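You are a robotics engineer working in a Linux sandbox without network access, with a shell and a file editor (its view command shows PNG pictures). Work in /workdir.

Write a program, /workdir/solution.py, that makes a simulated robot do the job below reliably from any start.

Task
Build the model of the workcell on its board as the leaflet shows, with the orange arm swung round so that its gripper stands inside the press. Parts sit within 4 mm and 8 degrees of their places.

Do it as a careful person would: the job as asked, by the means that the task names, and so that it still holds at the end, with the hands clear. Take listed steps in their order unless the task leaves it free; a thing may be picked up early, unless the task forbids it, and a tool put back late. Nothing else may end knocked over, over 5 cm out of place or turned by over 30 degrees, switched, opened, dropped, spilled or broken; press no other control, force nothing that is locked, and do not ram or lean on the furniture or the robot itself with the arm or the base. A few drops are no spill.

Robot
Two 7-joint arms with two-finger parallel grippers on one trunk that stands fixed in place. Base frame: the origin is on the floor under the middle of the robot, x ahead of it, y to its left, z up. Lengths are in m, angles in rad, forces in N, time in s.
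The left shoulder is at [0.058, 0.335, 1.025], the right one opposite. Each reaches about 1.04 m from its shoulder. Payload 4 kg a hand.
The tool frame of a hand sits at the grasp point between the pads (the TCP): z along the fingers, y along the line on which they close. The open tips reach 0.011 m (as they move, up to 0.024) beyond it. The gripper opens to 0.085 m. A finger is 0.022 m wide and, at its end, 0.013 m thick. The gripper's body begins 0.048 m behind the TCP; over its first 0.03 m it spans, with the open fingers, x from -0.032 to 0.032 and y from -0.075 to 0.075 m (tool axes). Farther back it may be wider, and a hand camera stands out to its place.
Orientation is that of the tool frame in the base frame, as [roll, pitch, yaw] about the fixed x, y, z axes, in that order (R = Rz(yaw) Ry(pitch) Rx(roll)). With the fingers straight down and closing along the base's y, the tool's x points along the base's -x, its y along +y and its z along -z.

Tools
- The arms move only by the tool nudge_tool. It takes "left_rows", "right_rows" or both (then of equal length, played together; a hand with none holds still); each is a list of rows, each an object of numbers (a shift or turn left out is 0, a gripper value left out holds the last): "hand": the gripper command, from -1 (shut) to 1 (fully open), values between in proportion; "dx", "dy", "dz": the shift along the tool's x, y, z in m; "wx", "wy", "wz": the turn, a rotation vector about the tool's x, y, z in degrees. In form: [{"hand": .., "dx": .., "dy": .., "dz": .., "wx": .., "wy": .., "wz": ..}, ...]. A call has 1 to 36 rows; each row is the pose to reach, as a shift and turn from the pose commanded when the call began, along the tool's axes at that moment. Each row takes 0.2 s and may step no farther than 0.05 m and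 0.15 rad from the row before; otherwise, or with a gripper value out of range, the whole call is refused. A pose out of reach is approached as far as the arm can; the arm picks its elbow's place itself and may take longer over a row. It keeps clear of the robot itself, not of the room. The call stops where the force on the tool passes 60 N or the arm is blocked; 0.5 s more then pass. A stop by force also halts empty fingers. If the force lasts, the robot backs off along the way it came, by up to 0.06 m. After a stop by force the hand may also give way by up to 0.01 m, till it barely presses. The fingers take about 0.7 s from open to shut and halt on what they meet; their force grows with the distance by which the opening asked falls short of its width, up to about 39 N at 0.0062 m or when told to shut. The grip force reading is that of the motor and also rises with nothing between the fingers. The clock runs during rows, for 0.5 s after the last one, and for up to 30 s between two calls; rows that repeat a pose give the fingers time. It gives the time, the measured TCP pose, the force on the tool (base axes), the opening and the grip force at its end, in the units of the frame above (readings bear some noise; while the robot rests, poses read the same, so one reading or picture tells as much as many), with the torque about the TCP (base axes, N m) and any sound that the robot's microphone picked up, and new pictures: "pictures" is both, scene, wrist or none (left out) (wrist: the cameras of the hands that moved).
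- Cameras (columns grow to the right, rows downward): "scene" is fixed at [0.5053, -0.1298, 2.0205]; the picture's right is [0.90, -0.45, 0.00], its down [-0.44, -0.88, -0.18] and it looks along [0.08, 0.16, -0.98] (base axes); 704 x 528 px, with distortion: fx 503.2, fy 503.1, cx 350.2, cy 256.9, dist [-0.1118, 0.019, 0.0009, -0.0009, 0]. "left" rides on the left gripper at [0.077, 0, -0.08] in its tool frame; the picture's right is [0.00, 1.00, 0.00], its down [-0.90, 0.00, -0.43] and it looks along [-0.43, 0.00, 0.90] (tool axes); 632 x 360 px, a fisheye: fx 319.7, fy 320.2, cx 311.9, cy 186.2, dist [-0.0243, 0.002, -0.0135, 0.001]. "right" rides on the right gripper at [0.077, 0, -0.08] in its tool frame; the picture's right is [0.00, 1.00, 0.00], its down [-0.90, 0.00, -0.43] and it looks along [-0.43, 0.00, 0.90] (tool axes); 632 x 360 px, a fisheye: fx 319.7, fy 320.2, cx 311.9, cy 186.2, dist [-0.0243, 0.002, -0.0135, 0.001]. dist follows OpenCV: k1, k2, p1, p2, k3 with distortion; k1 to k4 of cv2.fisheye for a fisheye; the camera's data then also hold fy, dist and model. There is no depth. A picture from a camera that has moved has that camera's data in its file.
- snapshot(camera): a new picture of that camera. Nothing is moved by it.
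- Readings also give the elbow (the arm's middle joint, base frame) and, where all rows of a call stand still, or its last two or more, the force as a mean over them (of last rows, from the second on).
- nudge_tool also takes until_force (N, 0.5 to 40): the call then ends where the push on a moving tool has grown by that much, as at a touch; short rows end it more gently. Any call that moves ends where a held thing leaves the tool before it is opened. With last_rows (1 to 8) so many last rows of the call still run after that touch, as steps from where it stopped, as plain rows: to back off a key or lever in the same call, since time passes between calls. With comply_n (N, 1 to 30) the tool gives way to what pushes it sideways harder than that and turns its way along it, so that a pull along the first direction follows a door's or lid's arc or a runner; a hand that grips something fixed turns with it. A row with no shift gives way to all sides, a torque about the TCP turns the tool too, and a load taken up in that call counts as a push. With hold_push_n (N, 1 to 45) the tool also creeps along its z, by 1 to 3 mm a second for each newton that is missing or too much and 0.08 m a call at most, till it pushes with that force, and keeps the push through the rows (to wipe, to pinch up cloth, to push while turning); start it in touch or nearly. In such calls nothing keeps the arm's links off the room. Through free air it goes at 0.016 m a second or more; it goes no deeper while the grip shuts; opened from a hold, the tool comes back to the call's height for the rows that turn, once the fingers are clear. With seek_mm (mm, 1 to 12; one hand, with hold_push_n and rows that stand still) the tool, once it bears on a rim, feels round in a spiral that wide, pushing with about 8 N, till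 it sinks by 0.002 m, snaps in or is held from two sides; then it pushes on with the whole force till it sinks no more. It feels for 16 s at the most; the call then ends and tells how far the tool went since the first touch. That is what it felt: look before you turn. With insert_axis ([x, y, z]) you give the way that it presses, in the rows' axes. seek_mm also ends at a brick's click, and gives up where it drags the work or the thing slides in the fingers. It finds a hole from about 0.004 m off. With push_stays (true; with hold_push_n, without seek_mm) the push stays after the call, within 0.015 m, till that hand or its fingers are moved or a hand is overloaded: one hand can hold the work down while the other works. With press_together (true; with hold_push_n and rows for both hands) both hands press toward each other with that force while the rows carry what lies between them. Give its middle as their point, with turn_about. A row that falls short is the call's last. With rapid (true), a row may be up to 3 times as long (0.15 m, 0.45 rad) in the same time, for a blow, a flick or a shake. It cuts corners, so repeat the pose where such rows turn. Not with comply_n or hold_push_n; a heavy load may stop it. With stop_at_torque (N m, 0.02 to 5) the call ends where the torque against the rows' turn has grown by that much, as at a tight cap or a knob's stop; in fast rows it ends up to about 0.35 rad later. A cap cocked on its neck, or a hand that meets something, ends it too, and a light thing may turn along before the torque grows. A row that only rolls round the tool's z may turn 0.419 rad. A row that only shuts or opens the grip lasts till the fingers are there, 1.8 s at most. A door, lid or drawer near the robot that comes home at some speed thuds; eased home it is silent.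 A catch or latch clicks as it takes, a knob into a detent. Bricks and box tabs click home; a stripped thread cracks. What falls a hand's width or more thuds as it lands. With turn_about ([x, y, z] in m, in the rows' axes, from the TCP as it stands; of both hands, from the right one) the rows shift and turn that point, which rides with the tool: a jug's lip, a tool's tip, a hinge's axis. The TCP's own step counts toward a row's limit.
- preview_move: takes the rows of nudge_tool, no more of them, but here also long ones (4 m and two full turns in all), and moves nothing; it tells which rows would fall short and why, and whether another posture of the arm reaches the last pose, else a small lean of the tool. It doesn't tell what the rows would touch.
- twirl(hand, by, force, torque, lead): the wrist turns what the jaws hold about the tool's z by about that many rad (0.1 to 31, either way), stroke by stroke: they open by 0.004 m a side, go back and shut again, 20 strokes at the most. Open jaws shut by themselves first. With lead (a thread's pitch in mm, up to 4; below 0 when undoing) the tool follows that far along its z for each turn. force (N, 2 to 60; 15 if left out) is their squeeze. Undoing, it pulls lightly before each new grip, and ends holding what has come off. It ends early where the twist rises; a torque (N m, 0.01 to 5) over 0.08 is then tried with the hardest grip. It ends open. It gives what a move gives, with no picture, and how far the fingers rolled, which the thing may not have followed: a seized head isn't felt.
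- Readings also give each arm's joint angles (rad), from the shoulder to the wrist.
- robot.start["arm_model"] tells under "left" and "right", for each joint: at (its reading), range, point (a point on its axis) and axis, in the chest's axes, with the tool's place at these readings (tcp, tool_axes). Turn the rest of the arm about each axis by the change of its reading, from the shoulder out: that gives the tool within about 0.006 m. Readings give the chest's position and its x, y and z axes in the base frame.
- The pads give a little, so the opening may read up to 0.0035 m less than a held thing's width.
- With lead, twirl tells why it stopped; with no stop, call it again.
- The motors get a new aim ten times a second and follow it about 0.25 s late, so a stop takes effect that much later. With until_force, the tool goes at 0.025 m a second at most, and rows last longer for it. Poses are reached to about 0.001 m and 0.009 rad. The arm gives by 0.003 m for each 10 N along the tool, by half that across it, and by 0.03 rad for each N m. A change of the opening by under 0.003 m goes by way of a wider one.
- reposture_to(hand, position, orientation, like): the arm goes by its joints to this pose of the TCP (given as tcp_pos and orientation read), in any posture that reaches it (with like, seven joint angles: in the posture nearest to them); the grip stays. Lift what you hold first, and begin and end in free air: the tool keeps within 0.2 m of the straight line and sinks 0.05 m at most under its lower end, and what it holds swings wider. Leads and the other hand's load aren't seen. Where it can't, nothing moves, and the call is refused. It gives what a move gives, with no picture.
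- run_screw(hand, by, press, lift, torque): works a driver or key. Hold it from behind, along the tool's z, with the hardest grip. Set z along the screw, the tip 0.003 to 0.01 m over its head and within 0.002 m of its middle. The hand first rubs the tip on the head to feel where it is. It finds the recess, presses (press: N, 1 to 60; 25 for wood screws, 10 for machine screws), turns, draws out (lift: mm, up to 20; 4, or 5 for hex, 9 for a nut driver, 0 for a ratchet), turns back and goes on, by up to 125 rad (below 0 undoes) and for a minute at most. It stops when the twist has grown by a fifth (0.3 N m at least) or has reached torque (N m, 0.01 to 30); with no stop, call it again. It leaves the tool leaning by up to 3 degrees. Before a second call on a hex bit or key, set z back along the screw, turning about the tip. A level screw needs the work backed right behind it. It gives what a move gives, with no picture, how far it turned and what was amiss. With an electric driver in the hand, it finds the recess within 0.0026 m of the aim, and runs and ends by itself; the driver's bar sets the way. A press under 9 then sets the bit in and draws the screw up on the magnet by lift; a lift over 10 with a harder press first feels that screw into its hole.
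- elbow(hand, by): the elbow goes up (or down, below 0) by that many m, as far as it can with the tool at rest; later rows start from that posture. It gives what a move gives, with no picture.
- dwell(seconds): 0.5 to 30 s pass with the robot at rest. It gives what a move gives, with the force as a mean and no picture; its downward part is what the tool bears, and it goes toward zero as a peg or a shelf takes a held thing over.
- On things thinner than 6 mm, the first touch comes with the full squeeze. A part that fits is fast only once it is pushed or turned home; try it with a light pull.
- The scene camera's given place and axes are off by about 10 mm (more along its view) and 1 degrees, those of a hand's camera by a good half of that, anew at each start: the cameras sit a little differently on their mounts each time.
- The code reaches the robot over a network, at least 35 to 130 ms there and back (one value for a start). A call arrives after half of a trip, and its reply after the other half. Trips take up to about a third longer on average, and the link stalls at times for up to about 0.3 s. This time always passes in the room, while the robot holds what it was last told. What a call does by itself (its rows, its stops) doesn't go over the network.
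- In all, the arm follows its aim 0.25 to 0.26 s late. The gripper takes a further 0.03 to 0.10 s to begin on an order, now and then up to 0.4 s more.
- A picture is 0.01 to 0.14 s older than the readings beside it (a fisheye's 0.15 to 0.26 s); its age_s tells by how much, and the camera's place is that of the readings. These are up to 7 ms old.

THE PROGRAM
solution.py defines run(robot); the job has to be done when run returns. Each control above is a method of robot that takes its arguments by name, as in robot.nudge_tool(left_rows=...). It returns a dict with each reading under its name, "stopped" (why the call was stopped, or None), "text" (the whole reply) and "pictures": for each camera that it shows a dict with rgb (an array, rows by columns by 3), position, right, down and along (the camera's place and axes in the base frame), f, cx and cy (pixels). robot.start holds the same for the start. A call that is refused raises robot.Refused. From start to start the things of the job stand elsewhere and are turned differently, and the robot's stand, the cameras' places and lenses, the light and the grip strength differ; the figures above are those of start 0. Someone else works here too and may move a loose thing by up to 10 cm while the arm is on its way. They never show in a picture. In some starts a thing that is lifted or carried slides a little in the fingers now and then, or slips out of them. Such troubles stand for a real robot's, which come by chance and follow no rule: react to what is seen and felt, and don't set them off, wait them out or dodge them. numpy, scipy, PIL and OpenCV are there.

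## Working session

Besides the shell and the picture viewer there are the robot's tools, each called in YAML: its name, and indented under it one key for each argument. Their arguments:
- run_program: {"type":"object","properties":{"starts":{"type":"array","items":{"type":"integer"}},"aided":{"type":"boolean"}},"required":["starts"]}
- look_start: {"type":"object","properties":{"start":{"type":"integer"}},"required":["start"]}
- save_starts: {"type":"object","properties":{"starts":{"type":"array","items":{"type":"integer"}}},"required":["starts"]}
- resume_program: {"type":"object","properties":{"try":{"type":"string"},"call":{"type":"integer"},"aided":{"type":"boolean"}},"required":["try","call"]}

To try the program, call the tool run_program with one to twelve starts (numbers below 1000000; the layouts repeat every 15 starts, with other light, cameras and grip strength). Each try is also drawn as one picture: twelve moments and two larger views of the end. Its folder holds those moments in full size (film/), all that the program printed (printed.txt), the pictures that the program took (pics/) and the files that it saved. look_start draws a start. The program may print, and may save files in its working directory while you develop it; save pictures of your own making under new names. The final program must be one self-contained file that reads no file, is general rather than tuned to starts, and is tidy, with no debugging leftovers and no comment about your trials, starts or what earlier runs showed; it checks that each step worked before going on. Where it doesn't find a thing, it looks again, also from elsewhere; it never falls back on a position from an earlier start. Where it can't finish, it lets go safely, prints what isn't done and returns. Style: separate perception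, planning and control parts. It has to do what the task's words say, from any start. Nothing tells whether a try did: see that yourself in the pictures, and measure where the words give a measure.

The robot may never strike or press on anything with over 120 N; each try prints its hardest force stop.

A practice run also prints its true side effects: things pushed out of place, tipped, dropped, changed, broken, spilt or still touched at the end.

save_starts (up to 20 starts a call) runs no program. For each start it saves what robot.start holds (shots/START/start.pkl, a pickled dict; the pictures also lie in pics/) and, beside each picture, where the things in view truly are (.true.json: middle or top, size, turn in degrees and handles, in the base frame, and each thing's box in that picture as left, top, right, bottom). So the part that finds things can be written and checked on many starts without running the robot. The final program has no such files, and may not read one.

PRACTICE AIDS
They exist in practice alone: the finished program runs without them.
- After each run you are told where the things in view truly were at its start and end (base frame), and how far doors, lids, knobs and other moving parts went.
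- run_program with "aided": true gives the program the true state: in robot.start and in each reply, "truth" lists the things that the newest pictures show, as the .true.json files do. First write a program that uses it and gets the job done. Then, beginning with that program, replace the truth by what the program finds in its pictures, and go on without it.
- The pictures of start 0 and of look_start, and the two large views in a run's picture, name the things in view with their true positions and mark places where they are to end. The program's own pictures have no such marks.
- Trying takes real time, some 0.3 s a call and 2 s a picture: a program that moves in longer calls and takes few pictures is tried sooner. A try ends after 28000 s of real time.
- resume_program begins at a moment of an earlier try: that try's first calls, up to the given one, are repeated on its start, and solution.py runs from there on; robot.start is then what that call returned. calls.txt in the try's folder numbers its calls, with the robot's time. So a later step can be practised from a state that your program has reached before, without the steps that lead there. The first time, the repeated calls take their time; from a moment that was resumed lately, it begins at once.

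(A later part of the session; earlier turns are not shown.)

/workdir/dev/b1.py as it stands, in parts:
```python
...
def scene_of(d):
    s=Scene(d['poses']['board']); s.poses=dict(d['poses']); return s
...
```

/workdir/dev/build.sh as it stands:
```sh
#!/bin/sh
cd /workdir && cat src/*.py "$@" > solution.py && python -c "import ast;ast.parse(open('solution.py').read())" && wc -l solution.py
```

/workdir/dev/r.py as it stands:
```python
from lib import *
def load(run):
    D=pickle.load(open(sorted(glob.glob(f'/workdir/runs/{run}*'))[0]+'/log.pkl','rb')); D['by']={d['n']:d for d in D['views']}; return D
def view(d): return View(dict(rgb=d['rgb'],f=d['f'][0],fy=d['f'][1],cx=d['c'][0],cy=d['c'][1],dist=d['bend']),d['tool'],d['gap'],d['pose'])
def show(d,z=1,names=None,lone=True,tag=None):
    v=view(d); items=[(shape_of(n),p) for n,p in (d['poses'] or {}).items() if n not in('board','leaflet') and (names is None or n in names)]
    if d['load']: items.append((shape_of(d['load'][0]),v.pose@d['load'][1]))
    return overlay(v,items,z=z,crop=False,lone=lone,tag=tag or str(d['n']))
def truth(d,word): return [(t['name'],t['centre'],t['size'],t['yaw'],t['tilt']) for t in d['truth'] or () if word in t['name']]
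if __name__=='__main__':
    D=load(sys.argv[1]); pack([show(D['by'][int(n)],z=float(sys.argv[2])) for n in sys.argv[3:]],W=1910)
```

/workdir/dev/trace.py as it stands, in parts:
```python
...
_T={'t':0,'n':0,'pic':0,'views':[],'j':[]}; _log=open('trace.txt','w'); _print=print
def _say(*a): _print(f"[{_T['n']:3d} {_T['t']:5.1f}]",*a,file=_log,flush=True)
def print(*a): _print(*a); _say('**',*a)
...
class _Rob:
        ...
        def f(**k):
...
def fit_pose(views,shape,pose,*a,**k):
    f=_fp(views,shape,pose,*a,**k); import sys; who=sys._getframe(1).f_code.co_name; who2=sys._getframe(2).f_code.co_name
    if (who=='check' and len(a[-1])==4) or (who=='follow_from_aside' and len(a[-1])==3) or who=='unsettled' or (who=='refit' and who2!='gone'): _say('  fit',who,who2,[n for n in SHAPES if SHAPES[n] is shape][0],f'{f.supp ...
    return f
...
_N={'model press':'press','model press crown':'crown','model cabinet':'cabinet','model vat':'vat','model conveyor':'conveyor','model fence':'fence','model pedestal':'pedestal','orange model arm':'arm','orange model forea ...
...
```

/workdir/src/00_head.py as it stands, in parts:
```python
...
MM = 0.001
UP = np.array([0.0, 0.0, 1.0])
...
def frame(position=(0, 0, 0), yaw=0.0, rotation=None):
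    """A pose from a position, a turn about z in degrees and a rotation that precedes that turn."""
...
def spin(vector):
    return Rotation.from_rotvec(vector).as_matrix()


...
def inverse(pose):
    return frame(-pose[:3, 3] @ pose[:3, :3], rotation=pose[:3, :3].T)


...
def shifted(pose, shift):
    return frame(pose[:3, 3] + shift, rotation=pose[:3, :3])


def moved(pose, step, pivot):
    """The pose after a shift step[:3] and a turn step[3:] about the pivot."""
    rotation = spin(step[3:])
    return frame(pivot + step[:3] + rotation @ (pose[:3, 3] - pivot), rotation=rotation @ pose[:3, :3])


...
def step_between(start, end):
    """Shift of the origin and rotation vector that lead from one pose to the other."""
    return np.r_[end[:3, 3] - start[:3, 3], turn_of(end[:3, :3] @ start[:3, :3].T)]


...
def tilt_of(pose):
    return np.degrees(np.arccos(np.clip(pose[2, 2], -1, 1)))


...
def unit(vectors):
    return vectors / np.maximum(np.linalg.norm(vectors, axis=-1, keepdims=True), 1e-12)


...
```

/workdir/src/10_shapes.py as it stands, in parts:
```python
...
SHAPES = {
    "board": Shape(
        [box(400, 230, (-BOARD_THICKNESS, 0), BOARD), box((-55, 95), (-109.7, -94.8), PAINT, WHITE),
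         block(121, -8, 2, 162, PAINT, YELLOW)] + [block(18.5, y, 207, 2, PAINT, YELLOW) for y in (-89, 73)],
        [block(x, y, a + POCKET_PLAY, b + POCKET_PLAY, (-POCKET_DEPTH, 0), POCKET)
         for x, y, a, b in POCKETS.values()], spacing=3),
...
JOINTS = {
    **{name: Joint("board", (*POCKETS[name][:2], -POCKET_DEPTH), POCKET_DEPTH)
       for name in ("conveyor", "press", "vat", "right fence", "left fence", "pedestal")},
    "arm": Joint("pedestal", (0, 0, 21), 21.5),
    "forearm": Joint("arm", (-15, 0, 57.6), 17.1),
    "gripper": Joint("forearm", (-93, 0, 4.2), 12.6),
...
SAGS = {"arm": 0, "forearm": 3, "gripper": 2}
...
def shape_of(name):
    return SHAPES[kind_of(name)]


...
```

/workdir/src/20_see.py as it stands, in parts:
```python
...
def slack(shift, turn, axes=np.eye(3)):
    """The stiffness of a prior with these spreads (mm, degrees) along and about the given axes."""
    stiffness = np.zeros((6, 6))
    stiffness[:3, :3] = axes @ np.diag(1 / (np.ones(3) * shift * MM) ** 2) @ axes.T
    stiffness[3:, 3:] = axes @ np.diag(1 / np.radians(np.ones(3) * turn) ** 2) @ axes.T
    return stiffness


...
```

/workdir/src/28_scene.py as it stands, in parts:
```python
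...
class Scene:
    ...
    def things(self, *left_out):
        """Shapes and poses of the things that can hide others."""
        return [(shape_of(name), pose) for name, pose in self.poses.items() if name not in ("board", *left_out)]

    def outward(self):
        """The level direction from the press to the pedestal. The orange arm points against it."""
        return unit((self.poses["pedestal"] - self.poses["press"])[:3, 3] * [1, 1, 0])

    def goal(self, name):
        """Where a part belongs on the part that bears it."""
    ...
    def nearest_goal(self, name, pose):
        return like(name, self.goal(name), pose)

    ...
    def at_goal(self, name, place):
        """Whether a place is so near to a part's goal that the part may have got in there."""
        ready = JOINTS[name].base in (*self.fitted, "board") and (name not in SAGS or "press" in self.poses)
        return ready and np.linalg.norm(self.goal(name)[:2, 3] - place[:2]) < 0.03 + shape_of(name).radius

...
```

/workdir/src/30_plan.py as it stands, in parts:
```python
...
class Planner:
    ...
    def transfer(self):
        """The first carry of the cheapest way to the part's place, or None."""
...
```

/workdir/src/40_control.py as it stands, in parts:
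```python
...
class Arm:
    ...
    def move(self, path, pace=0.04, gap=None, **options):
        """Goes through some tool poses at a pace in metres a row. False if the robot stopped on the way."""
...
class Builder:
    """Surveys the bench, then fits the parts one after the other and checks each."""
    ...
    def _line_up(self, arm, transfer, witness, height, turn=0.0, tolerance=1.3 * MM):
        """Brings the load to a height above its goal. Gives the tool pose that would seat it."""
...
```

run_program:
  starts: [19,2,33,35]
  aided: true

```text
start 19: the program ran to its end; ended at 323 s after 195 calls; force stops 0; side effects: none; picture: runs/018_start19/film.png
truly, at the start (base frame, m): model press middle [0.695, 0.365, 0.8], turned -102.0 degrees; model press crown middle [0.704, 0.452, 0.75], turned -100.0 degrees; model cabinet middle [0.609, 0.404, 0.76], turned -87.0 degrees; model vat middle [0.705, 0.54, 0.789], turned -100.0 degrees; model conveyor middle [0.776, -0.33, 0.767], turned -70.0 degrees; model fence middle [0.844, 0.449, 0.79], turned -120.0 degrees; model fence middle [0.837, -0.171, 0.79], turned -88.0 degrees; model pedestal middle [0.558, -0.146, 0.761], turned -97.0 degrees; orange model arm middle [0.583, -0.223, 0.777], turned -76.0 degrees; orange model forearm middle [0.687, -0.171, 0.748], turned -82.0 degrees; model gripper middle [0.751, -0.207, 0.746], turned -93.0 degrees; layout board middle [0.685, 0.11, 0.747], turned -90.0 degrees
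truly, at the end (base frame, m): model press middle [0.641, 0.238, 0.806], turned -90.0 degrees; model press crown middle [0.704, 0.452, 0.75], turned -100.0 degrees; model cabinet middle [0.609, 0.404, 0.76], turned -87.0 degrees; model vat middle [0.705, 0.54, 0.789], turned -100.0 degrees; model conveyor middle [0.776, -0.33, 0.767], turned -70.0 degrees; model fence middle [0.844, 0.449, 0.79], turned -120.0 degrees; model fence middle [0.837, -0.171, 0.79], turned -88.0 degrees; model pedestal middle [0.64, 0.075, 0.767], turned -90.0 degrees; orange model arm middle [0.64, 0.078, 0.806], turned -90.0 degrees; orange model forearm middle [0.64, 0.13, 0.832], turned -90.0 degrees; model gripper middle [0.64, 0.218, 0.828], turned -90.0 degrees
forearm: not where it was: forearm
The model is built.
cpu 59 MB 491

start 2: the program ran to its end; ended at 326 s after 205 calls; force stops 0; side effects: none; picture: runs/018_start2/film.png
truly, at the start (base frame, m): model press middle [0.731, 0.419, 0.8], turned -93.0 degrees; model press crown middle [0.628, 0.518, 0.75], turned -82.0 degrees; model cabinet middle [0.57, 0.387, 0.76], turned -105.0 degrees; model vat middle [0.75, 0.532, 0.789], turned -104.0 degrees; model conveyor middle [0.669, -0.353, 0.767], turned -98.0 degrees; model fence middle [0.843, 0.444, 0.79], turned -103.0 degrees; model fence middle [0.813, -0.158, 0.79], turned -90.0 degrees; model pedestal middle [0.605, -0.16, 0.761], turned -55.0 degrees; orange model arm middle [0.606, -0.25, 0.777], turned -88.0 degrees; orange model forearm middle [0.692, -0.177, 0.748], turned -96.0 degrees; model gripper middle [0.755, -0.186, 0.746], turned -92.0 degrees; layout board middle [0.685, 0.11, 0.747], turned -90.0 degrees
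truly, at the end (base frame, m): model press middle [0.64, 0.238, 0.806], turned -90.0 degrees; model press crown middle [0.628, 0.518, 0.75], turned -82.0 degrees; model cabinet middle [0.57, 0.387, 0.76], turned -105.0 degrees; model vat middle [0.75, 0.532, 0.789], turned -104.0 degrees; model conveyor middle [0.669, -0.353, 0.767], turned -98.0 degrees; model fence middle [0.843, 0.444, 0.79], turned -103.0 degrees; model fence middle [0.813, -0.158, 0.79], turned -90.0 degrees; model pedestal middle [0.64, 0.074, 0.767], turned -90.0 degrees; orange model arm middle [0.64, 0.078, 0.806], turned -91.0 degrees; orange model forearm middle [0.641, 0.13, 0.832], turned -91.0 degrees; model gripper middle [0.641, 0.219, 0.833], turned -89.0 degrees
gripper: it does not show in its place
The model is built.
cpu 61 MB 490

start 33: the program ran to its end; ended at 437 s after 194 calls; force stops 0; side effects: none; picture: runs/018_start33/film.png
truly, at the start (base frame, m): model press middle [0.727, 0.389, 0.8], turned -117.0 degrees; model press crown middle [0.624, 0.531, 0.75], turned -120.0 degrees; model cabinet middle [0.637, 0.391, 0.76], turned -88.0 degrees; model vat middle [0.764, 0.493, 0.789], turned -128.0 degrees; model conveyor middle [0.65, -0.347, 0.767], turned -73.0 degrees; model fence middle [0.836, 0.434, 0.79], turned -77.0 degrees; model fence middle [0.853, -0.117, 0.79], turned -97.0 degrees; model pedestal middle [0.612, -0.158, 0.761], turned -100.0 degrees; orange model arm middle [0.624, -0.224, 0.777], turned -80.0 degrees; orange model forearm middle [0.702, -0.191, 0.748], turned -98.0 degrees; model gripper middle [0.766, -0.224, 0.746], turned -82.0 degrees
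truly, at the end (base frame, m): model press middle [0.64, 0.238, 0.806], turned -89.0 degrees; model press crown middle [0.624, 0.531, 0.75], turned -120.0 degrees; model cabinet middle [0.637, 0.391, 0.76], turned -88.0 degrees; model vat middle [0.764, 0.493, 0.789], turned -128.0 degrees; model conveyor middle [0.65, -0.347, 0.767], turned -73.0 degrees; model fence middle [0.836, 0.434, 0.79], turned -77.0 degrees; model fence middle [0.853, -0.117, 0.79], turned -97.0 degrees; model pedestal middle [0.64, 0.075, 0.767], turned -90.0 degrees; orange model arm middle [0.64, 0.078, 0.806], turned -90.0 degrees; orange model forearm middle [0.639, 0.13, 0.833], turned -90.0 degrees; model gripper middle [0.78, -0.223, 0.746], turned -100.0 degrees
gripper: stopped in row 7 (right hand): the held thing left the tool; the commanded pose is now the measured one
gripper: no way to grip it was found
gripper: no way to grip it was found
gripper: no way to grip it was found
gripper: no way to grip it was found
gripper: no way to grip it was found
Stopped: the gripper could not be fitted
Not fitted: gripper
cpu 178 MB 478

start 35: the program ran to its end; ended at 327 s after 213 calls; force stops 0; side effects: none; picture: runs/018_start35/film.png
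truly, at the start (base frame, m): model press middle [0.736, 0.357, 0.8], turned -97.0 degrees; model press crown middle [0.618, 0.523, 0.75], turned -72.0 degrees; model cabinet middle [0.609, 0.382, 0.76], turned -97.0 degrees; model vat middle [0.75, 0.459, 0.789], turned -86.0 degrees; model conveyor middle [0.654, -0.338, 0.767], turned -64.0 degrees; model fence middle [0.844, 0.285, 0.79], turned -117.0 degrees; model fence middle [0.835, -0.151, 0.79], turned -115.0 degrees; model pedestal middle [0.573, -0.146, 0.761], turned -82.0 degrees; orange model arm middle [0.603, -0.221, 0.777], turned -114.0 degrees; orange model forearm middle [0.679, -0.188, 0.748], turned -114.0 degrees; model gripper middle [0.754, -0.202, 0.746], turned -81.0 degrees; layout board middle [0.685, 0.11, 0.747], turned -90.0 degrees
truly, at the end (base frame, m): model press middle [0.64, 0.238, 0.806], turned -90.0 degrees; model press crown middle [0.618, 0.523, 0.75], turned -72.0 degrees; model cabinet middle [0.609, 0.382, 0.76], turned -97.0 degrees; model vat middle [0.75, 0.459, 0.789], turned -86.0 degrees; model conveyor middle [0.654, -0.338, 0.767], turned -64.0 degrees; model fence middle [0.844, 0.285, 0.79], turned -117.0 degrees; model fence middle [0.835, -0.151, 0.79], turned -115.0 degrees; model pedestal middle [0.64, 0.074, 0.767], turned -90.0 degrees; orange model arm middle [0.64, 0.078, 0.806], turned -90.0 degrees; orange model forearm middle [0.64, 0.13, 0.833], turned -90.0 degrees; model gripper middle [0.639, 0.218, 0.828], turned -89.0 degrees
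The model is built.
cpu 63 MB 490
```

```bash
cd /workdir && for s in 2 33; do echo == $s; sed -n '/PLAN gripper/,$p' runs/018_start$s/trace.txt | grep -v "refit _measure\|seated tool" | cut -c1-200 | head -50; done
```

```text
== 2
[136 226.9] PLAN gripper right c1.9 w18 s[0. 0. 8.] tw0 lean25 h88>90 r689>713 final True
[140 233.0]   fit refit _take gripper 0.92/331 [ 0.93 -0.03 -0.35 -0.04 -0.02  0.11]
[141 235.7]   call {'until_force': 7} [ 752.9 -228.8  769.3] F [0.5, -0.7, 0.6] M [0.0, 0.0, 0.0] gap 0.0391 
[144 237.9] load gripper 0.78 gap 17.9 [-0.69  0.63  0.06  0.03 -0.02 -0.57] in tool [-4.84  0.09 31.93]
[152 250.2]  measure [ 0.17  0.03 27.97  0.36  0.37  0.06] ERR [ 1.11  0.14 -2.83] tilt 2.8/3
[157 256.3]  measure [-0.44 -0.85 16.3   0.23  0.54  0.04] ERR [ 0.39 -0.58 -2.38] tilt 2.8/3
[157 256.3] induced miss y
[158 259.9]   call {'until_force': 3} [639.8 173.2 860.9] F [-0.3, 1.9, 2.3] M [0.07, 0.0, -0.02] gap 0.0179 
[162 262.1]   fit refit stands_still forearm 0.85/151 [ 0.36  2.08 -0.67 -3.15 -0.03  0.19]
[162 262.1]  stands_still False
[167 267.1]  measure [ 0.23 -2.57 19.67 -0.    0.61  0.03] ERR [ 0.2   0.29 -2.64] tilt 2.8/3
[172 271.9]  measure [ 0.64  0.64 15.7   0.07  0.24  0.01] ERR [ 0.61 -0.29 -2.62] tilt 2.7/3
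[172 271.9] induced miss x
[173 275.4]   call {'until_force': 3} [643.8 177.8 861.4] F [0.2, 1.4, 2.3] M [0.06, 0.02, 0.07] gap 0.0179 
[177 277.6]   fit refit stands_still forearm 0.90/131 [ 0.92  0.75 -0.79 -2.22 -0.37  0.1 ]
[177 277.6]  stands_still True
[178 280.7]   call {'until_force': 2.5} [642.9 177.8 857.8] F [-0.7, 2.0, 2.1] M [0.09, 0.04, 0.01] gap 0.0179 stopped in row 5 (right hand): touch
[184 285.4]   fit check _check gripper 0.66/735 [ 1.39 -0.02 -1.14 -0.08  0.04  0.5 ]
[184 285.4] check gripper False 2 [ 1.87 -0.03  7.95 -9.49  0.44  0.95] ERR [ 0.27 -0.68 -1.15] tilt 12.3/12
[184 285.4] ** gripper: it does not show in its place
[191 298.7]   fit check _check gripper 0.72/682 [-0.15 -0.43  0.3  -0.57 -0.04 -0.49]
[191 298.7] check gripper True 2 [-0.15 -0.43  0.3  -2.57 -0.03 -0.5 ] ERR [-0.9  -1.19 -4.61] tilt 5.3/12
[204 320.9]   fit unsettled inspect gripper 0.74/805 [ 0.64 -0.01  0.46 -0.46  0.21  0.52]
[204 320.9]   fit unsettled inspect forearm 0.80/552 [-0.27  0.2   0.94 -0.65 -0.22 -1.18]
[204 320.9]   fit unsettled inspect arm 0.81/311 [-0.31  0.85  0.45 -0.76 -0.11 -0.13]
[204 320.9]   fit unsettled inspect pedestal 0.63/165 [ 0.3  -0.7   0.34  0.17  0.13  0.24]
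[204 320.9]   fit unsettled inspect press 0.80/522 [ 0.17  0.08  0.56 -0.19  0.05  0.22]
[205 326.1] ** The model is built.
== 33
[139 236.0] PLAN gripper right c5.2 w18 s[0. 0. 8.] tw-20 lean20 h78>90 r689>726 final True
[143 242.4]   fit refit _take gripper 0.96/302 [ 0.54 -0.09 -0.78 -0.1  -0.04  0.21]
[144 245.0]   call {'until_force': 7} [ 769.1 -265.6  767.6] F [0.0, 0.8, -0.1] M [0.01, 0.02, -0.01] gap 0.0591 
[147 247.4] load gripper 0.88 gap 18.2 [ 1.4   3.81 -0.64 -0.04 -0.02 -1.18] in tool [ 1.05  0.6  32.69]
[148 249.6]   call {} [ 771.2 -265.2  881.8] F [0.1, -0.1, 1.8] M [-0.06, 0.01, 0.01] gap 0.0 stopped in row 7 (right hand): the held thing left the tool
[149 250.8] ** gripper: stopped in row 7 (right hand): the held thing left the tool; the commanded pose is now the measured one
[155 257.3] find gripper True [ 775.04 -256.86  751.67] [-0.01 -0.05 -1.  ] 72.83222971724396 ERR [ 0.58 -0.6  -2.5 ] tilt 176.8/0
[168 280.8]   fit unsettled inspect forearm 0.89/730 [-0.18  0.34  0.53 -0.07 -0.47 -0.08]
[168 280.8]   fit unsettled inspect arm 0.85/308 [-0.02  1.25  0.63 -0.48  0.09 -0.14]
[168 280.8]   fit unsettled inspect pedestal 0.67/160 [ 0.32  0.32  0.83 -0.26  0.05  0.06]
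[168 280.8]   fit unsettled inspect press 0.83/735 [ 0.19  0.1   0.82 -0.12  0.02  0.12]
[168 280.8] plan none
[168 280.8] ** gripper: no way to grip it was found
[175 311.9] find gripper True [ 774.72 -256.69  751.03] [-0.01 -0.06 -1.  ] 78.4477310722052 ERR [ 0.35 -0.46 -3.18] tilt 176.7/0
[175 311.9] plan none
[175 311.9] ** gripper: no way to grip it was found
[181 342.4] find gripper True [ 774.67 -256.52  751.76] [-0.01 -0.06 -1.  ] 77.11827484731248 ERR [ 0.28 -0.31 -2.56] tilt 176.5/0
[181 342.4] plan none
[181 342.4] ** gripper: no way to grip it was found
[187 372.6] find gripper True [ 774.82 -256.89  750.67] [-0.01 -0.05 -1.  ] 79.4434653533993 ERR [ 0.44 -0.62 -3.39] tilt 177.0/0
[187 372.6] plan none
[187 372.6] ** gripper: no way to grip it was found
[193 409.2] find gripper True [ 775.01 -256.6   750.88] [-0.01 -0.06 -1.  ] 80.03492285738471 ERR [ 0.58 -0.34 -3.31] tilt 176.7/0
[193 409.2] plan none
[193 409.2] ** gripper: no way to grip it was found
[193 409.2] ** Stopped: the gripper could not be fitted
[194 437.4] ** Not fitted: gripper
```

```bash
cd /workdir && for s in 19 35; do echo == $s; sed -n '/PLAN forearm/,$p' runs/018_start$s/trace.txt | grep -v "seated tool\|unsettled" | cut -c1-170 | grep -v "refit _measure" | head -52; done
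```

```text
== 19
[110 195.9] PLAN forearm right c2.4 w19 s[0. 0. 9.] tw0 lean5 h98>90 r646>717 final True
[115 203.3] ** forearm: not where it was: forearm
[122 212.4] find forearm True [ 644.36 -279.48  740.45] [0.01 0.01 1.  ] -74.38771453031157 ERR [-0.13 -0.61  0.66] tilt 0.7/0
[122 212.4] PLAN forearm right c0.6 w19 s[0. 0. 9.] tw0 lean-5 h-74>-90 r599>717 final True
[125 219.4]   fit refit _take forearm 0.65/331 [-0.29  2.03  0.18  0.05  0.02 -0.01]
[126 222.4]   call {'until_force': 7} [ 644.2 -277.3  764.5] F [-0.1, 0.2, -0.5] M [0.02, 0.01, -0.02] gap 0.0414 
[129 225.0] load forearm 0.61 gap 19.9 [-0.81  0.03  0.21 -0.01 -0.01  0.09] in tool [ 2.26  1.01 23.76]
[134 233.1]  measure [-0.12 -1.8  29.06 -0.3   0.26 -0.04] ERR [0.67 0.16 0.56] tilt 0.4/0
[137 235.7]  measure [-0.12 -2.48 19.76 -0.31  0.26 -0.05] ERR [0.73 0.54 1.31] tilt 0.4/0
[140 238.0]  measure [-0.65  0.25 19.27 -0.3   0.26 -0.04] ERR [0.19 0.23 0.9 ] tilt 0.4/0
[141 241.3]   call {'until_force': 4} [640.   92.2 850.4] F [0.4, 0.6, 0.9] M [0.0, 0.0, -0.04] gap 0.0199 stopped in row 11 (right hand): touch
[142 243.0]   call {'hold_push_n': 5} [640.2  92.4 850.4] F [-0.5, 0.1, 5.2] M [-0.05, 0.04, 0.0] gap 0.0199 
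[146 246.6]   fit check _check forearm 0.81/355 [-0.55  1.09  2.02 -0.71 -0.07 -0.01]
[146 246.6] check forearm True 1 [-0.55  1.09  2.02 -3.71 -0.07 -0.01] ERR [0.22 0.49 0.29] tilt 3.7/3
[146 246.6] PLAN gripper right c3.2 w18 s[0. 0. 8.] tw0 lean25 h86>90 r683>715 final True
[151 256.2]   fit refit _take gripper 0.92/327 [ 0.91  0.96 -0.57 -0.06  0.01  0.2 ]
[152 258.9]   call {'until_force': 7} [ 750.6 -251.8  769.6] F [0.8, 0.7, 0.1] M [-0.02, 0.01, 0.01] gap 0.0392 
[155 261.1] load gripper 0.81 gap 17.9 [ 2.5  -0.89 -0.34  0.   -0.01 -0.2 ] in tool [-3.99  0.88 32.16]
[163 273.8]  measure [-1.1   1.05 26.79  0.04  0.37 -0.05] ERR [-0.07 -1.18 -0.69] tilt 3.7/4
[168 278.9]  measure [-0.59 -0.7  17.64  0.03  0.41  0.43] ERR [ 0.24 -1.08 -0.96] tilt 3.7/4
[168 278.9] induced miss y
[169 282.4]   call {'until_force': 3} [639.2 173.1 861.5] F [-0.4, 2.2, 0.8] M [0.04, 0.01, 0.01] gap 0.0179 
[173 284.5]   fit refit stands_still forearm 0.51/89 [-0.33 -2.09 -2.53 -1.31  0.16 -0.01]
[173 284.5]  stands_still True
[174 287.8]   call {'until_force': 2.5} [640.7 172.8 857.9] F [0.6, 1.6, 2.6] M [0.02, 0.01, -0.04] gap 0.0179 stopped in row 6 (right hand): touch
[180 292.2]   fit check _check gripper 0.85/699 [ 0.18 -0.1  -1.36  0.1  -0.18  0.13]
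[180 292.2] check gripper True 2 [ 0.18 -0.1  -1.36 -1.9  -0.18  0.12] ERR [ 0.15 -0.36 -1.13] tilt 5.7/5
[195 323.0] ** The model is built.
== 35
[111 190.6] PLAN forearm right c1.3 w19 s[0. 0. 9.] tw0 lean5 h66>90 r601>718 final True
[116 197.4]   fit refit _take forearm 0.81/297 [-0.99  0.45  0.28  0.01 -0.   -0.12]
[117 200.0]   call {'until_force': 7} [ 660.3 -224.7  768.9] F [0.2, -0.5, -1.0] M [-0.04, 0.02, 0.0] gap 0.0421 
[120 202.2] load forearm 0.69 gap 20.2 [-0.92  0.65  0.78  0.07 -0.02 -0.25] in tool [ 0.08 -0.1  27.82]
[125 209.0]  measure [ 1.6   1.02 30.61 -0.04 -0.11  0.36] ERR [0.76 0.2  0.69] tilt 0.1/0
[128 212.0]  measure [-0.65  0.16 20.35 -0.09 -0.07 -0.15] ERR [0.86 0.35 0.39] tilt 0.2/0
[129 215.1]   call {'until_force': 4} [639.6  86.  854.8] F [-0.4, 0.9, 2.9] M [0.07, -0.01, 0.0] gap 0.0202 
[130 216.8]   call {'hold_push_n': 5} [639.7  86.2 854.8] F [-0.9, -0.7, 5.2] M [-0.02, 0.09, 0.03] gap 0.0202 
[134 220.6]   fit check _check forearm 0.76/254 [ 0.19  0.38  1.1   0.36 -0.02 -0.75]
[134 220.6] check forearm True 1 [ 0.19  0.38  1.1  -2.64 -0.02 -0.74] ERR [ 0.12 -0.11  0.38] tilt 2.7/3
[134 220.6] PLAN gripper right c8.3 w18 s[0. 0. 8.] tw-20 lean25 h78>90 r674>714 final True
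[138 227.8]   fit refit _take gripper 0.92/347 [ 1.05  0.41 -0.81 -0.11 -0.03  0.06]
[139 230.4]   call {'until_force': 7} [ 757.4 -244.6  767.7] F [0.4, 0.0, 0.2] M [0.01, 0.01, -0.01] gap 0.0593 
[142 232.6] load gripper 0.75 gap 18.3 [-1.43  2.74 -0.52 -0.01  0.    0.04] in tool [-0.8  -0.09 31.93]
[150 245.1]  measure [ 0.12 -0.8  27.    0.3   0.66  0.4 ] ERR [ 0.37 -0.18 -1.52] tilt 2.7/3
[155 250.4]  measure [-0.67 -0.01 15.56  0.24  0.09 -0.13] ERR [-0.17  0.74 -2.02] tilt 2.7/3
[155 250.4] induced miss y
[156 254.4]   call {'until_force': 3} [642.1 169.3 860.4] F [-0.3, 1.7, 2.5] M [0.04, 0.02, -0.01] gap 0.0183 
[160 256.6]   fit refit stands_still forearm 0.87/113 [ 1.2   2.33 -0.61 -3.32  0.38  1.07]
[160 256.6]  stands_still False
[165 261.8]  measure [ 0.01 -2.77 21.39  0.51  0.09 -0.12] ERR [-0.32 -0.   -1.85] tilt 2.7/3
[170 266.6]  measure [ 0.35  0.24 15.21  0.2   0.18 -0.12] ERR [-0.26 -0.2  -1.61] tilt 2.7/3
[170 266.6] induced miss x
[171 269.9]   call {'until_force': 3} [643.8 172.5 861.2] F [0.2, 1.1, 1.0] M [0.02, -0.01, -0.02] gap 0.0183 
[175 272.0]   fit refit stands_still forearm 0.88/183 [ 0.72  1.91 -0.96 -3.43 -0.63  0.16]
[175 272.0]  stands_still False
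[180 276.9]  measure [ 2.84 -0.06 20.7   0.41  0.4   0.42] ERR [ 0.39 -0.2  -1.54] tilt 2.6/3
[185 281.6]  measure [ 0.52  0.92 15.98  0.18  0.54  0.43] ERR [ 0.05  0.45 -1.2 ] tilt 2.7/3
[186 285.1]   call {'until_force': 3} [642.4 173.  861. ] F [-0.7, 2.2, 1.8] M [0.08, 0.02, -0.02] gap 0.0183 
[190 287.4]   fit refit stands_still forearm 0.96/111 [ 0.48 -0.31 -0.45 -2.21 -0.19  0.46]
[190 287.4]  stands_still True
[191 290.6]   call {'until_force': 2.5} [641.9 172.3 854.7] F [-0.3, 0.4, 1.3] M [0.02, 0.02, -0.05] gap 0.0183 stopped in row 6 (right hand): touch
[192 291.6]   call {'until_force': 5} [639.8 173.7 854.5] F [0.6, 1.1, 1.4] M [0.02, 0.01, -0.01] gap 0.0183 
[198 296.0]   fit check _check gripper 0.84/702 [-1.88  0.18 -0.84 -0.58  0.07  0.73]
[198 296.0] check gripper True 2 [-1.88  0.18 -0.84 -2.58  0.05  0.72] ERR [ 0.43 -0.11 -0.69] tilt 5.5/5
[213 327.4] ** The model is built.
```

```bash
cd /workdir && cat > dev/subset.py <<'E'

_und=Builder.undone
Builder.undone=lambda s:[n for n in _und(s) if n in ('press','pedestal','arm','forearm','gripper')]
E
cat > dev/x1.py <<'E'

def _tp(name):
    t=[t for t in _T['truth'] if _N.get(t['name'])==name][0]
    return frame(t['centre'],t['yaw'],spin([0,-np.radians(t['tilt']),0]))@frame(-SHAPES[name].middle)
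_ins=Builder._insert
def _insert(s,arm,transfer,witness):
    if transfer.name!='gripper': return _ins(s,arm,transfer,witness)
    depth=0.0126; o=s.scene.outward(); rob=arm.robot
    for by,bx,follow in ((0,0,0),(1.5,0,0),(3,0,0),(-2.5,0,0),(0.7,2.5,0),(0.7,0,2)):
        seated=s._line_up(arm,transfer,witness,depth+3*MM)
        seated=shifted(seated,(-by*o+bx*np.cross(UP,o))*MM); _say('VARIANT',by,bx,follow)
        last=arm.tool
        for h in (14.5,9,6,3,0,-3):
            p=shifted(seated,UP*h*MM-o*follow*MM*np.clip((9-h)/6,0,1))
            ok=arm.move([moved(arm.tool,step_between(last,p),arm.tool[:3,3])],0.002); last=p
            if h>10: continue
            r=rob.dwell(seconds=0.5); rob.snapshot(camera=witness.side)
            try:
                F,G=_tp('forearm'),_tp('gripper'); d=(inverse(F@frame((-.093,0,.0042)))@G)[:3,3]*1e3
                _say('X',h,'rel',d.round(1),'tilts',round(tilt_of(F)),round(tilt_of(G)),'F',r[arm.side+'_force'])
            except Exception as e: _say('X',h,e)
            if np.linalg.norm(r[arm.side+'_force'])>5: break
        arm.move([shifted(arm.tool,UP*(seated[2,3]+depth+8*MM-arm.tool[2,3]))],0.004)
    return _ins(s,arm,transfer,witness)
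Builder._insert=_insert
E
dev/build.sh dev/trace.py dev/subset.py dev/x1.py
```

```text
1841 solution.py
```

run_program:
  starts: [2,35]
  aided: true

```text
start 2: the program ran to its end; ended at 473 s after 355 calls; force stops 0; side effects: none; picture: runs/019_start2/film.png
truly, at the start (base frame, m): model press middle [0.731, 0.419, 0.8], turned -93.0 degrees; model press crown middle [0.628, 0.518, 0.75], turned -82.0 degrees; model cabinet middle [0.57, 0.387, 0.76], turned -105.0 degrees; model vat middle [0.75, 0.532, 0.789], turned -104.0 degrees; model conveyor middle [0.669, -0.353, 0.767], turned -98.0 degrees; model fence middle [0.843, 0.444, 0.79], turned -103.0 degrees; model fence middle [0.813, -0.158, 0.79], turned -90.0 degrees; model pedestal middle [0.605, -0.16, 0.761], turned -55.0 degrees; orange model arm middle [0.606, -0.25, 0.777], turned -88.0 degrees; orange model forearm middle [0.692, -0.177, 0.748], turned -96.0 degrees; model gripper middle [0.755, -0.186, 0.746], turned -92.0 degrees; layout board middle [0.685, 0.11, 0.747], turned -90.0 degrees
truly, at the end (base frame, m): model press middle [0.64, 0.238, 0.806], turned -90.0 degrees; model press crown middle [0.628, 0.518, 0.75], turned -82.0 degrees; model cabinet middle [0.57, 0.387, 0.76], turned -105.0 degrees; model vat middle [0.75, 0.532, 0.789], turned -104.0 degrees; model conveyor middle [0.669, -0.353, 0.767], turned -98.0 degrees; model fence middle [0.843, 0.444, 0.79], turned -103.0 degrees; model fence middle [0.813, -0.158, 0.79], turned -90.0 degrees; model pedestal middle [0.64, 0.075, 0.767], turned -90.0 degrees; orange model arm middle [0.64, 0.078, 0.806], turned -90.0 degrees; orange model forearm middle [0.64, 0.13, 0.832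], turned -90.0 degrees; model gripper middle [0.639, 0.218, 0.828], turned -90.0 degrees
pedestal: not where it was: pedestal
The model is built.
cpu 102 MB 488

start 35: the program ran to its end; ended at 445 s after 344 calls; force stops 0; side effects: none; picture: runs/019_start35/film.png
truly, at the start (base frame, m): model press middle [0.736, 0.357, 0.8], turned -97.0 degrees; model press crown middle [0.618, 0.523, 0.75], turned -72.0 degrees; model cabinet middle [0.609, 0.382, 0.76], turned -97.0 degrees; model vat middle [0.75, 0.459, 0.789], turned -86.0 degrees; model conveyor middle [0.654, -0.338, 0.767], turned -64.0 degrees; model fence middle [0.844, 0.285, 0.79], turned -117.0 degrees; model fence middle [0.835, -0.151, 0.79], turned -115.0 degrees; model pedestal middle [0.573, -0.146, 0.761], turned -82.0 degrees; orange model arm middle [0.603, -0.221, 0.777], turned -114.0 degrees; orange model forearm middle [0.679, -0.188, 0.748], turned -114.0 degrees; model gripper middle [0.754, -0.202, 0.746], turned -81.0 degrees; layout board middle [0.685, 0.11, 0.747], turned -90.0 degrees
truly, at the end (base frame, m): model press middle [0.64, 0.238, 0.806], turned -91.0 degrees; model press crown middle [0.618, 0.523, 0.75], turned -72.0 degrees; model cabinet middle [0.609, 0.382, 0.76], turned -97.0 degrees; model vat middle [0.75, 0.459, 0.789], turned -86.0 degrees; model conveyor middle [0.654, -0.338, 0.767], turned -64.0 degrees; model fence middle [0.844, 0.285, 0.79], turned -117.0 degrees; model fence middle [0.835, -0.151, 0.79], turned -115.0 degrees; model pedestal middle [0.64, 0.075, 0.767], turned -89.0 degrees; orange model arm middle [0.64, 0.078, 0.806], turned -90.0 degrees; orange model forearm middle [0.64, 0.13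, 0.832], turned -90.0 degrees; model gripper middle [0.64, 0.218, 0.828], turned -91.0 degrees
The model is built.
cpu 95 MB 488
```

```bash
cd /workdir && for s in 2 35; do echo == $s; sed -n '/PLAN gripper/,$p' runs/019_start$s/trace.txt | grep "VARI\|X \|\*\*\|check\|still\|PLAN" | cut -c13-150; done
```

```text
== 2
PLAN gripper right c1.6 w18 s[0. 0. 8.] tw0 lean25 h88>90 r689>711 final True
VARIANT 0 0 0
X 9 rel [ 0.6 -1.  11.4] tilts 5 3 F [-0.2, 0.7, 0.2]
X 6 rel [ 0.5 -0.1 10.3] tilts 6 3 F [-0.5, 0.4, 2.0]
X 3 rel [ 0.5 -0.1 10.2] tilts 8 3 F [0.1, 1.8, 1.3]
X 0 rel [-0.3 -1.  -0.5] tilts 4 3 F [0.2, 0.5, -0.2]
X -3 rel [-0.4  0.9  0.4] tilts 5 3 F [0.1, 1.1, 1.3]
VARIANT 1.5 0 0
X 9 rel [-0.5  1.  11.5] tilts 4 3 F [0.9, -1.0, 0.2]
X 6 rel [0.3 0.9 8.5] tilts 4 3 F [0.4, -0.7, -0.3]
X 3 rel [0.1 0.9 5.5] tilts 4 3 F [-0.5, -0.9, 0.3]
X 0 rel [-0.   0.9  3.5] tilts 4 3 F [0.5, -0.2, -0.6]
X -3 rel [-0.3  0.9 -0.5] tilts 4 3 F [-0.5, -0.6, -0.6]
VARIANT 3 0 0
X 9 rel [-3.2  0.  13.7] tilts 6 3 F [-0.2, -0.1, 1.9]
X 6 rel [0.3 0.  7.5] tilts 4 3 F [0.6, -1.0, 0.0]
X 3 rel [0.2 0.  7.4] tilts 6 3 F [-0.4, -0.5, 0.5]
X 0 rel [-0.1 -0.1  4.4] tilts 6 3 F [1.0, -0.5, -0.7]
X -3 rel [-0.4 -0.1  3.3] tilts 7 3 F [0.0, 0.7, 1.1]
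VARIANT -2.5 0 0
X 9 rel [ 3.8 -0.1 13. ] tilts 6 3 F [0.7, 0.8, 0.1]
X 6 rel [ 6.8 -0.2 12.4] tilts 8 3 F [-0.4, -0.4, 2.3]
X 3 rel [ 6.7 -0.2 11.2] tilts 9 3 F [0.3, 1.3, 1.4]
X 0 rel [ 7.9 -0.2 12.5] tilts 12 3 F [-0.2, 2.9, 2.5]
X -3 rel [ 8.8 -0.2 12.1] tilts 13 3 F [0.5, 2.4, 4.0]
VARIANT 0.7 2.5 0
X 9 rel [ 0.7  2.9 12.4] tilts 5 3 F [-0.6, 1.3, 0.5]
X 6 rel [ 1.8  2.9 12.1] tilts 7 3 F [1.2, 0.6, 1.0]
X 3 rel [ 5.9  2.8 12.3] tilts 9 3 F [0.1, -0.1, 0.4]
X 0 rel [ 7.7  2.  11.7] tilts 11 3 F [0.1, 1.2, 1.2]
X -3 rel [ 7.8  2.  12.3] tilts 13 3 F [0.2, 1.9, 2.4]
VARIANT 0.7 0 2
X 9 rel [-0.7 -1.   8.6] tilts 3 3 F [0.5, 0.2, 0.3]
X 6 rel [-0.7  0.   7.6] tilts 4 3 F [0.4, 0.1, 0.3]
X 3 rel [-0.9  0.   6.5] tilts 5 3 F [-0.6, -0.7, -0.3]
X 0 rel [-0.1  0.   3.4] tilts 5 3 F [0.1, -0.8, 0.5]
X -3 rel [-0.4  0.   0.4] tilts 5 3 F [-0.9, -0.7, 0.2]
  fit refit stands_still forearm 0.87/78 [ 1.11 -0.18 -1.35  0.51 -0.16  0.77]
 stands_still True
  fit check _check gripper 0.85/721 [ 0.2  -0.59 -0.71 -0.5   0.06 -0.06]
check gripper True 2 [ 0.2  -0.59 -0.71 -2.5   0.06 -0.08] ERR [ 0.49  0.48 -0.96] tilt 5.8/5
** The model is built.
== 35
PLAN gripper right c6.2 w18 s[0. 0. 8.] tw-20 lean20 h79>90 r679>727 final True
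VARIANT 0 0 0
X 9 rel [ 0.3 -0.1 10.9] tilts 3 2 F [0.1, -0.7, -0.8]
X 6 rel [ 0.2 -0.1  8. ] tilts 3 2 F [-0.4, -0.4, 0.0]
X 3 rel [ 0.  -0.1  5. ] tilts 3 2 F [-0.4, -0.5, -0.3]
X 0 rel [-1.1 -0.   2. ] tilts 3 2 F [0.6, 0.4, -0.7]
X -3 rel [-0.3 -1.   0.9] tilts 4 2 F [-0.2, 0.7, -0.2]
VARIANT 1.5 0 0
X 9 rel [-0.6  1.  11. ] tilts 3 2 F [-0.2, 0.6, -0.5]
X 6 rel [ 0.3 -0.1  9.9] tilts 4 2 F [-0.3, -0.8, 1.3]
X 3 rel [-0.9 -0.   7. ] tilts 4 2 F [-0.4, -1.6, 0.0]
X 0 rel [-1.1  1.   4. ] tilts 4 2 F [-0.2, -0.3, 0.2]
X -3 rel [-0.3  0.   3.8] tilts 6 2 F [-0.2, 0.6, 1.2]
VARIANT 3 0 0
X 9 rel [-1.5 -1.  12. ] tilts 4 2 F [-0.6, -0.5, 0.6]
X 6 rel [-0.4 -1.  11.8] tilts 6 2 F [0.4, -0.8, -0.7]
X 3 rel [-0.9  0.   6.9] tilts 5 2 F [-0.4, 0.0, 0.3]
X 0 rel [-0.3  0.   2.8] tilts 5 2 F [0.8, -0.4, -0.3]
X -3 rel [-0.4  0.   2.8] tilts 6 2 F [-0.6, 0.4, 0.2]
VARIANT -2.5 0 0
X 9 rel [ 3.6 -0.6 12.5] tilts 5 2 F [0.2, 1.1, 0.8]
X 6 rel [ 3.7 -0.6 12.3] tilts 7 2 F [0.0, -0.2, 1.7]
X 3 rel [ 5.8 -0.6 12.7] tilts 9 2 F [0.2, 1.8, 1.9]
X 0 rel [ 7.7 -0.6 12.1] tilts 11 2 F [-0.5, 1.7, 1.3]
X -3 rel [ 7.7 -0.6 11.9] tilts 12 2 F [0.0, 2.4, 3.1]
VARIANT 0.7 2.5 0
X 9 rel [-0.7  0.4 10. ] tilts 3 2 F [-0.2, 0.2, -1.0]
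X 6 rel [-0.9 -0.6  7. ] tilts 3 2 F [0.1, 0.9, 0.5]
X 3 rel [-1.1 -0.6  3. ] tilts 3 2 F [-0.8, -0.4, -0.3]
X 0 rel [-1.1 -0.6  2. ] tilts 3 2 F [0.3, -0.6, -0.3]
X -3 rel [-0.4 -0.5  0.9] tilts 5 2 F [-1.0, -0.3, -0.5]
VARIANT 0.7 0 2
X 9 rel [0.2 0.1 9. ] tilts 3 2 F [-0.2, 0.5, 0.1]
X 6 rel [0.2 0.1 7.9] tilts 4 2 F [0.1, -0.2, 0.3]
X 3 rel [-1.   0.   5.9] tilts 5 2 F [0.1, -0.3, 0.3]
X 0 rel [-1.2 -1.   3.9] tilts 5 2 F [0.0, -0.9, -0.4]
X -3 rel [-0.4  1.   3.7] tilts 7 2 F [-0.3, -0.3, 0.9]
  fit refit stands_still forearm 0.91/117 [ 1.18 -0.92 -1.2   0.58 -0.44  0.34]
 stands_still True
  fit check _check gripper 0.86/658 [-0.99 -0.33 -1.18 -0.94  0.01 -0.92]
check gripper True 2 [-0.99 -0.33 -1.18 -2.94  0.02 -0.95] ERR [-0.32 -0.61 -1.28] tilt 5.8/5
** The model is built.
```

```bash
cd /workdir/dev && cat > c1.py <<'E'
from b1 import *
def hyp(s,name,views,load=()):
    shape,joint,others=shape_of(name),JOINTS[name],s.things(name)+list(load)
    seat=s.nearest_goal(name,s.poses.get(name,s.poses['board']))@frame(rotation=spin([0,-np.radians(SAGS.get(name,0)),0]))
    stiffness = slack([1.5, 1.5, 1], [0.5, 1, 2], seat[:3, :3]) if name in SAGS else slack([1.5, 1.5, 0.5], [0.2, 0.2, 2])
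    best = fit_pose(views, shape, seat, stiffness, others, (6, 4, 2, 2))
    starts = [seat @ frame(UP * joint.depth * MM)]
    for axis, corner in itertools.product((0, 1), (shape.low, shape.high)):
        edge = np.eye(3)[axis] * corner[axis]
        tilt = np.cross(UP, unit(edge)) * min(joint.depth * MM / (shape.high - shape.low)[axis], 0.25)
        starts += [seat @ moved(np.eye(4), np.r_[unit(edge) * -slip * MM, tilt * share], edge) for slip, share in ((0, 0.5), (0, 1), (5, 1), (8, 1.4))]
    fits = [fit_pose(views, shape, start, slack(3, 2.5), others, (8, 5, 3, 2, 2)) for start in starts]
    def dv(f): st=step_between(seat,f.pose); return np.linalg.norm(st[:3])*1e3,np.degrees(np.linalg.norm(st[3:]))
    near=[f for f in fits+[best] if dv(f)[0]<3.2 and dv(f)[1]<5]; far=[f for f in fits+[best] if f not in near]
    fm=lambda L:'-' if not L else (lambda f:f"{f.support:.2f}/{f.count} ({dv(f)[0]:.1f},{dv(f)[1]:.1f})")(max(L,key=lambda f:f.found.sum()))
    return f"seat {fm([best])} near {fm(near)} far {fm(far)}"
if __name__=='__main__':
  for run in sys.argv[1:]:
    D=load(run); V=D['views']; d=V[-1]; s=scene_of(d); views=[view(e) for e in V[-4:]]
    for n in ['gripper','forearm','arm','pedestal','press','crown','cabinet','vat','left fence']:
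        if n in s.poses and s.at_goal.__func__ and np.linalg.norm(s.goal(n)[:3,3]-s.poses[n][:3,3])<0.01:
            if n=='gripper' or run in('013_start31',): print(run,n,truth(d,'gripper')[0][-1] if n=='gripper' else '',hyp(s,n,views))
E
python c1.py 018_start2 018_start19 018_start35 019_start2 013_start19 013_start2 013_start31
```

```text
018_start2 gripper 12 seat 0.73/1030 (1.2,0.2) near 0.73/1030 (1.2,0.2) far 0.88/1160 (9.0,7.8)
018_start19 gripper 5 seat 0.86/1032 (0.8,0.5) near 0.84/1122 (1.2,3.6) far 0.83/978 (1.7,5.7)
018_start35 gripper 5 seat 0.87/1017 (2.1,0.9) near 0.84/1163 (2.9,4.5) far 0.65/1148 (11.1,9.3)
019_start2 gripper 5 seat 0.85/998 (1.1,0.3) near 0.82/1093 (1.3,4.9) far 0.81/1095 (1.4,5.2)
013_start19 gripper 18 seat 0.52/391 (0.7,1.7) near 0.52/391 (0.7,1.7) far 0.66/483 (13.4,11.8)
013_start2 gripper 5 seat 0.80/374 (3.5,1.0) near - far 0.70/498 (0.9,13.0)
013_start31 gripper 5 seat 0.86/335 (1.0,0.5) near 0.84/376 (2.8,1.5) far 0.74/418 (6.7,6.6)
013_start31 forearm  seat 0.89/658 (1.4,0.3) near 0.88/773 (1.8,2.8) far 0.66/1033 (3.9,14.4)
013_start31 arm  seat 0.85/305 (0.7,0.8) near 0.88/350 (1.4,2.1) far 0.65/460 (6.5,9.6)
013_start31 pedestal  seat 0.56/228 (1.0,0.3) near 0.56/228 (1.0,0.3) far 0.74/299 (5.4,8.6)
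013_start31 press  seat 0.64/322 (0.9,0.4) near 0.64/322 (0.9,0.4) far 0.77/332 (5.7,2.3)
013_start31 crown  seat 0.95/560 (0.4,0.1) near 0.94/569 (0.2,1.0) far -
013_start31 cabinet  seat 0.81/380 (1.1,0.1) near 0.82/376 (1.4,0.7) far 0.51/434 (9.0,20.4)
013_start31 vat  seat 0.87/830 (0.3,0.3) near 0.89/836 (1.3,1.0) far 0.58/831 (2.1,5.1)
013_start31 left fence  seat 0.93/914 (0.7,0.5) near 0.62/1464 (2.0,3.9) far 0.82/1144 (4.3,2.8)
```

```bash
cd /workdir/dev && cat > c2.py <<'E'
from c1 import *
out=[]
for run in sys.argv[1:]:
    D=load(run); V=D['views']
    for i,d in enumerate(V):
        if i and V[i-1]['load'] and not d['load'] and d['poses'] and V[i-1]['load'][0] in d['poses']:
            n=V[i-1]['load'][0]; s=scene_of(d)
            if np.linalg.norm(s.goal(n)[:3,3]-s.poses[n][:3,3])>0.01: continue
            vs=[view(d)]
            if V[i+1]['n']==d['n']+2: vs.append(view(V[i+1]))
            out.append((n,run[2:],hyp(s,n,vs)))
import re
for n,r,h in sorted(out): print(f'{n:11s}',r,re.sub(r'near .*? far','far',h))
E
python c2.py 013_start31 013_start19 013_start26 018_start2 018_start19 018_start35 018_start33 019_start2 | cut -c1-90 | pr -2 -t -w 180
```

```text
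arm	    3_start19 seat 0.71/219 (0.5,0.5) far 0.54/266 (1.3,5.6)			  gripper     8_start35 seat 0.84/702 (2.1,0.9) far 0.61/758 (5.5,18.7)
arm	    3_start26 seat 0.60/243 (0.8,0.5) far 0.52/222 (5.8,8.1)			  gripper     9_start2 seat 0.84/726 (0.9,0.5) far 0.81/685 (1.6,5.4)
arm	    3_start31 seat 0.81/223 (0.7,0.3) far 0.64/212 (5.5,7.6)			  left fence  3_start19 seat 0.75/564 (1.0,0.6) far 0.70/560 (8.1,0.7)
arm	    8_start19 seat 0.78/215 (0.9,0.3) far 0.51/263 (2.6,5.5)			  left fence  3_start26 seat 0.67/566 (1.2,0.2) far 0.64/558 (3.8,2.4)
arm	    8_start2 seat 0.67/214 (0.6,0.3) far 0.47/260 (2.5,5.3)			  left fence  3_start31 seat 0.78/564 (1.6,0.5) far 0.55/563 (6.3,0.7)
arm	    8_start33 seat 0.58/212 (0.2,0.3) far 0.43/279 (3.7,4.8)			  pedestal    3_start19 seat 0.73/214 (1.3,0.6) far 0.74/212 (3.5,4.4)
arm	    8_start35 seat 0.65/241 (0.6,1.1) far 0.45/296 (1.8,6.1)			  pedestal    3_start26 seat 0.73/201 (0.8,0.1) far 0.67/210 (1.2,11.5)
arm	    9_start2 seat 0.68/225 (0.6,0.2) far 0.72/177 (3.8,5.6)			  pedestal    3_start31 seat 0.73/209 (0.8,0.2) far 0.59/208 (1.1,7.8)
cabinet	    3_start19 seat 0.78/144 (0.8,0.1) far 0.66/167 (6.7,9.8)			  pedestal    8_start19 seat 0.65/214 (1.4,0.4) far 0.71/215 (3.4,5.5)
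cabinet	    3_start31 seat 0.73/144 (1.1,0.4) far 0.71/150 (2.8,6.7)			  pedestal    8_start2 seat 0.75/208 (0.7,0.0) far 0.58/209 (2.0,8.6)
conveyor    3_start19 seat 0.83/615 (0.3,0.1) far 0.69/620 (6.1,0.3)			  pedestal    8_start33 seat 0.68/214 (0.4,0.1) far 0.55/209 (1.0,12.2)
conveyor    3_start26 seat 0.89/620 (0.4,0.1) far 0.72/644 (6.4,0.5)			  pedestal    8_start35 seat 0.85/187 (0.5,0.1) far 0.72/179 (2.7,6.7)
conveyor    3_start31 seat 0.81/591 (0.4,0.1) far 0.57/628 (7.7,1.2)			  pedestal    9_start2 seat 0.73/215 (0.3,0.1) far 0.83/215 (3.4,2.2)
crown	    3_start19 seat 0.82/263 (0.6,0.0) far 0.43/324 (3.1,11.3)			  press	      3_start19 seat 0.64/359 (0.3,0.2) far 0.62/303 (3.6,3.1)
crown	    3_start31 seat 0.74/266 (0.8,0.1) far 0.62/324 (3.6,7.2)			  press	      3_start26 seat 0.62/297 (0.6,0.2) far 0.51/360 (5.4,3.5)
forearm	    3_start19 seat 0.70/275 (1.5,0.4) far 0.71/321 (2.1,6.5)			  press	      3_start31 seat 0.67/334 (0.2,0.5) far 0.50/363 (9.2,5.4)
forearm	    3_start26 seat 0.68/275 (1.0,0.8) far 0.65/321 (1.7,5.9)			  press	      8_start19 seat 0.64/314 (0.5,0.3) far 0.46/342 (5.9,2.1)
forearm	    3_start31 seat 0.65/248 (1.1,1.0) far 0.57/312 (2.6,10.6)			  press	      8_start2 seat 0.69/312 (0.4,0.4) far 0.53/348 (8.1,4.8)
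forearm	    8_start19 seat 0.81/355 (2.4,0.7) far 0.81/356 (4.4,1.7)			  press	      8_start33 seat 0.71/322 (0.2,0.6) far 0.43/352 (9.5,6.1)
forearm	    8_start2 seat 0.67/300 (1.3,0.4) far 0.48/373 (5.4,19.8)			  press	      8_start35 seat 0.74/321 (0.7,0.2) far 0.54/375 (7.2,5.3)
forearm	    8_start33 seat 0.72/268 (1.6,0.6) far 0.62/293 (4.0,5.2)			  press	      9_start2 seat 0.71/315 (0.2,0.1) far 0.67/267 (3.9,1.9)
forearm	    8_start35 seat 0.76/254 (1.2,0.8) far 0.72/270 (0.9,6.1)			  right fence 3_start19 seat 0.78/567 (1.4,1.0) far 0.73/562 (8.6,0.4)
forearm	    9_start2 seat 0.65/294 (1.5,0.5) far 0.71/300 (4.2,3.9)			  right fence 3_start26 seat 0.80/565 (1.2,0.8) far 0.72/561 (8.3,0.4)
gripper	    3_start19 seat 0.34/305 (1.6,0.6) far 0.42/273 (12.7,9.8)			  right fence 3_start31 seat 0.79/577 (1.5,0.8) far 0.60/561 (4.8,2.1)
gripper	    3_start31 seat 0.70/360 (1.3,0.4) far 0.72/360 (3.4,1.8)			  vat	      3_start19 seat 0.58/216 (0.7,0.3) far 0.36/242 (3.8,2.7)
gripper	    8_start19 seat 0.85/699 (1.4,0.2) far 0.59/767 (7.6,6.7)			  vat	      3_start26 seat 0.59/239 (0.4,0.2) far 0.39/278 (2.9,8.1)
gripper	    8_start2 seat 0.66/735 (1.8,0.5) far 0.86/780 (8.2,7.6)			  vat	      3_start31 seat 0.59/250 (0.4,0.1) far 0.35/258 (5.8,2.6)
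```

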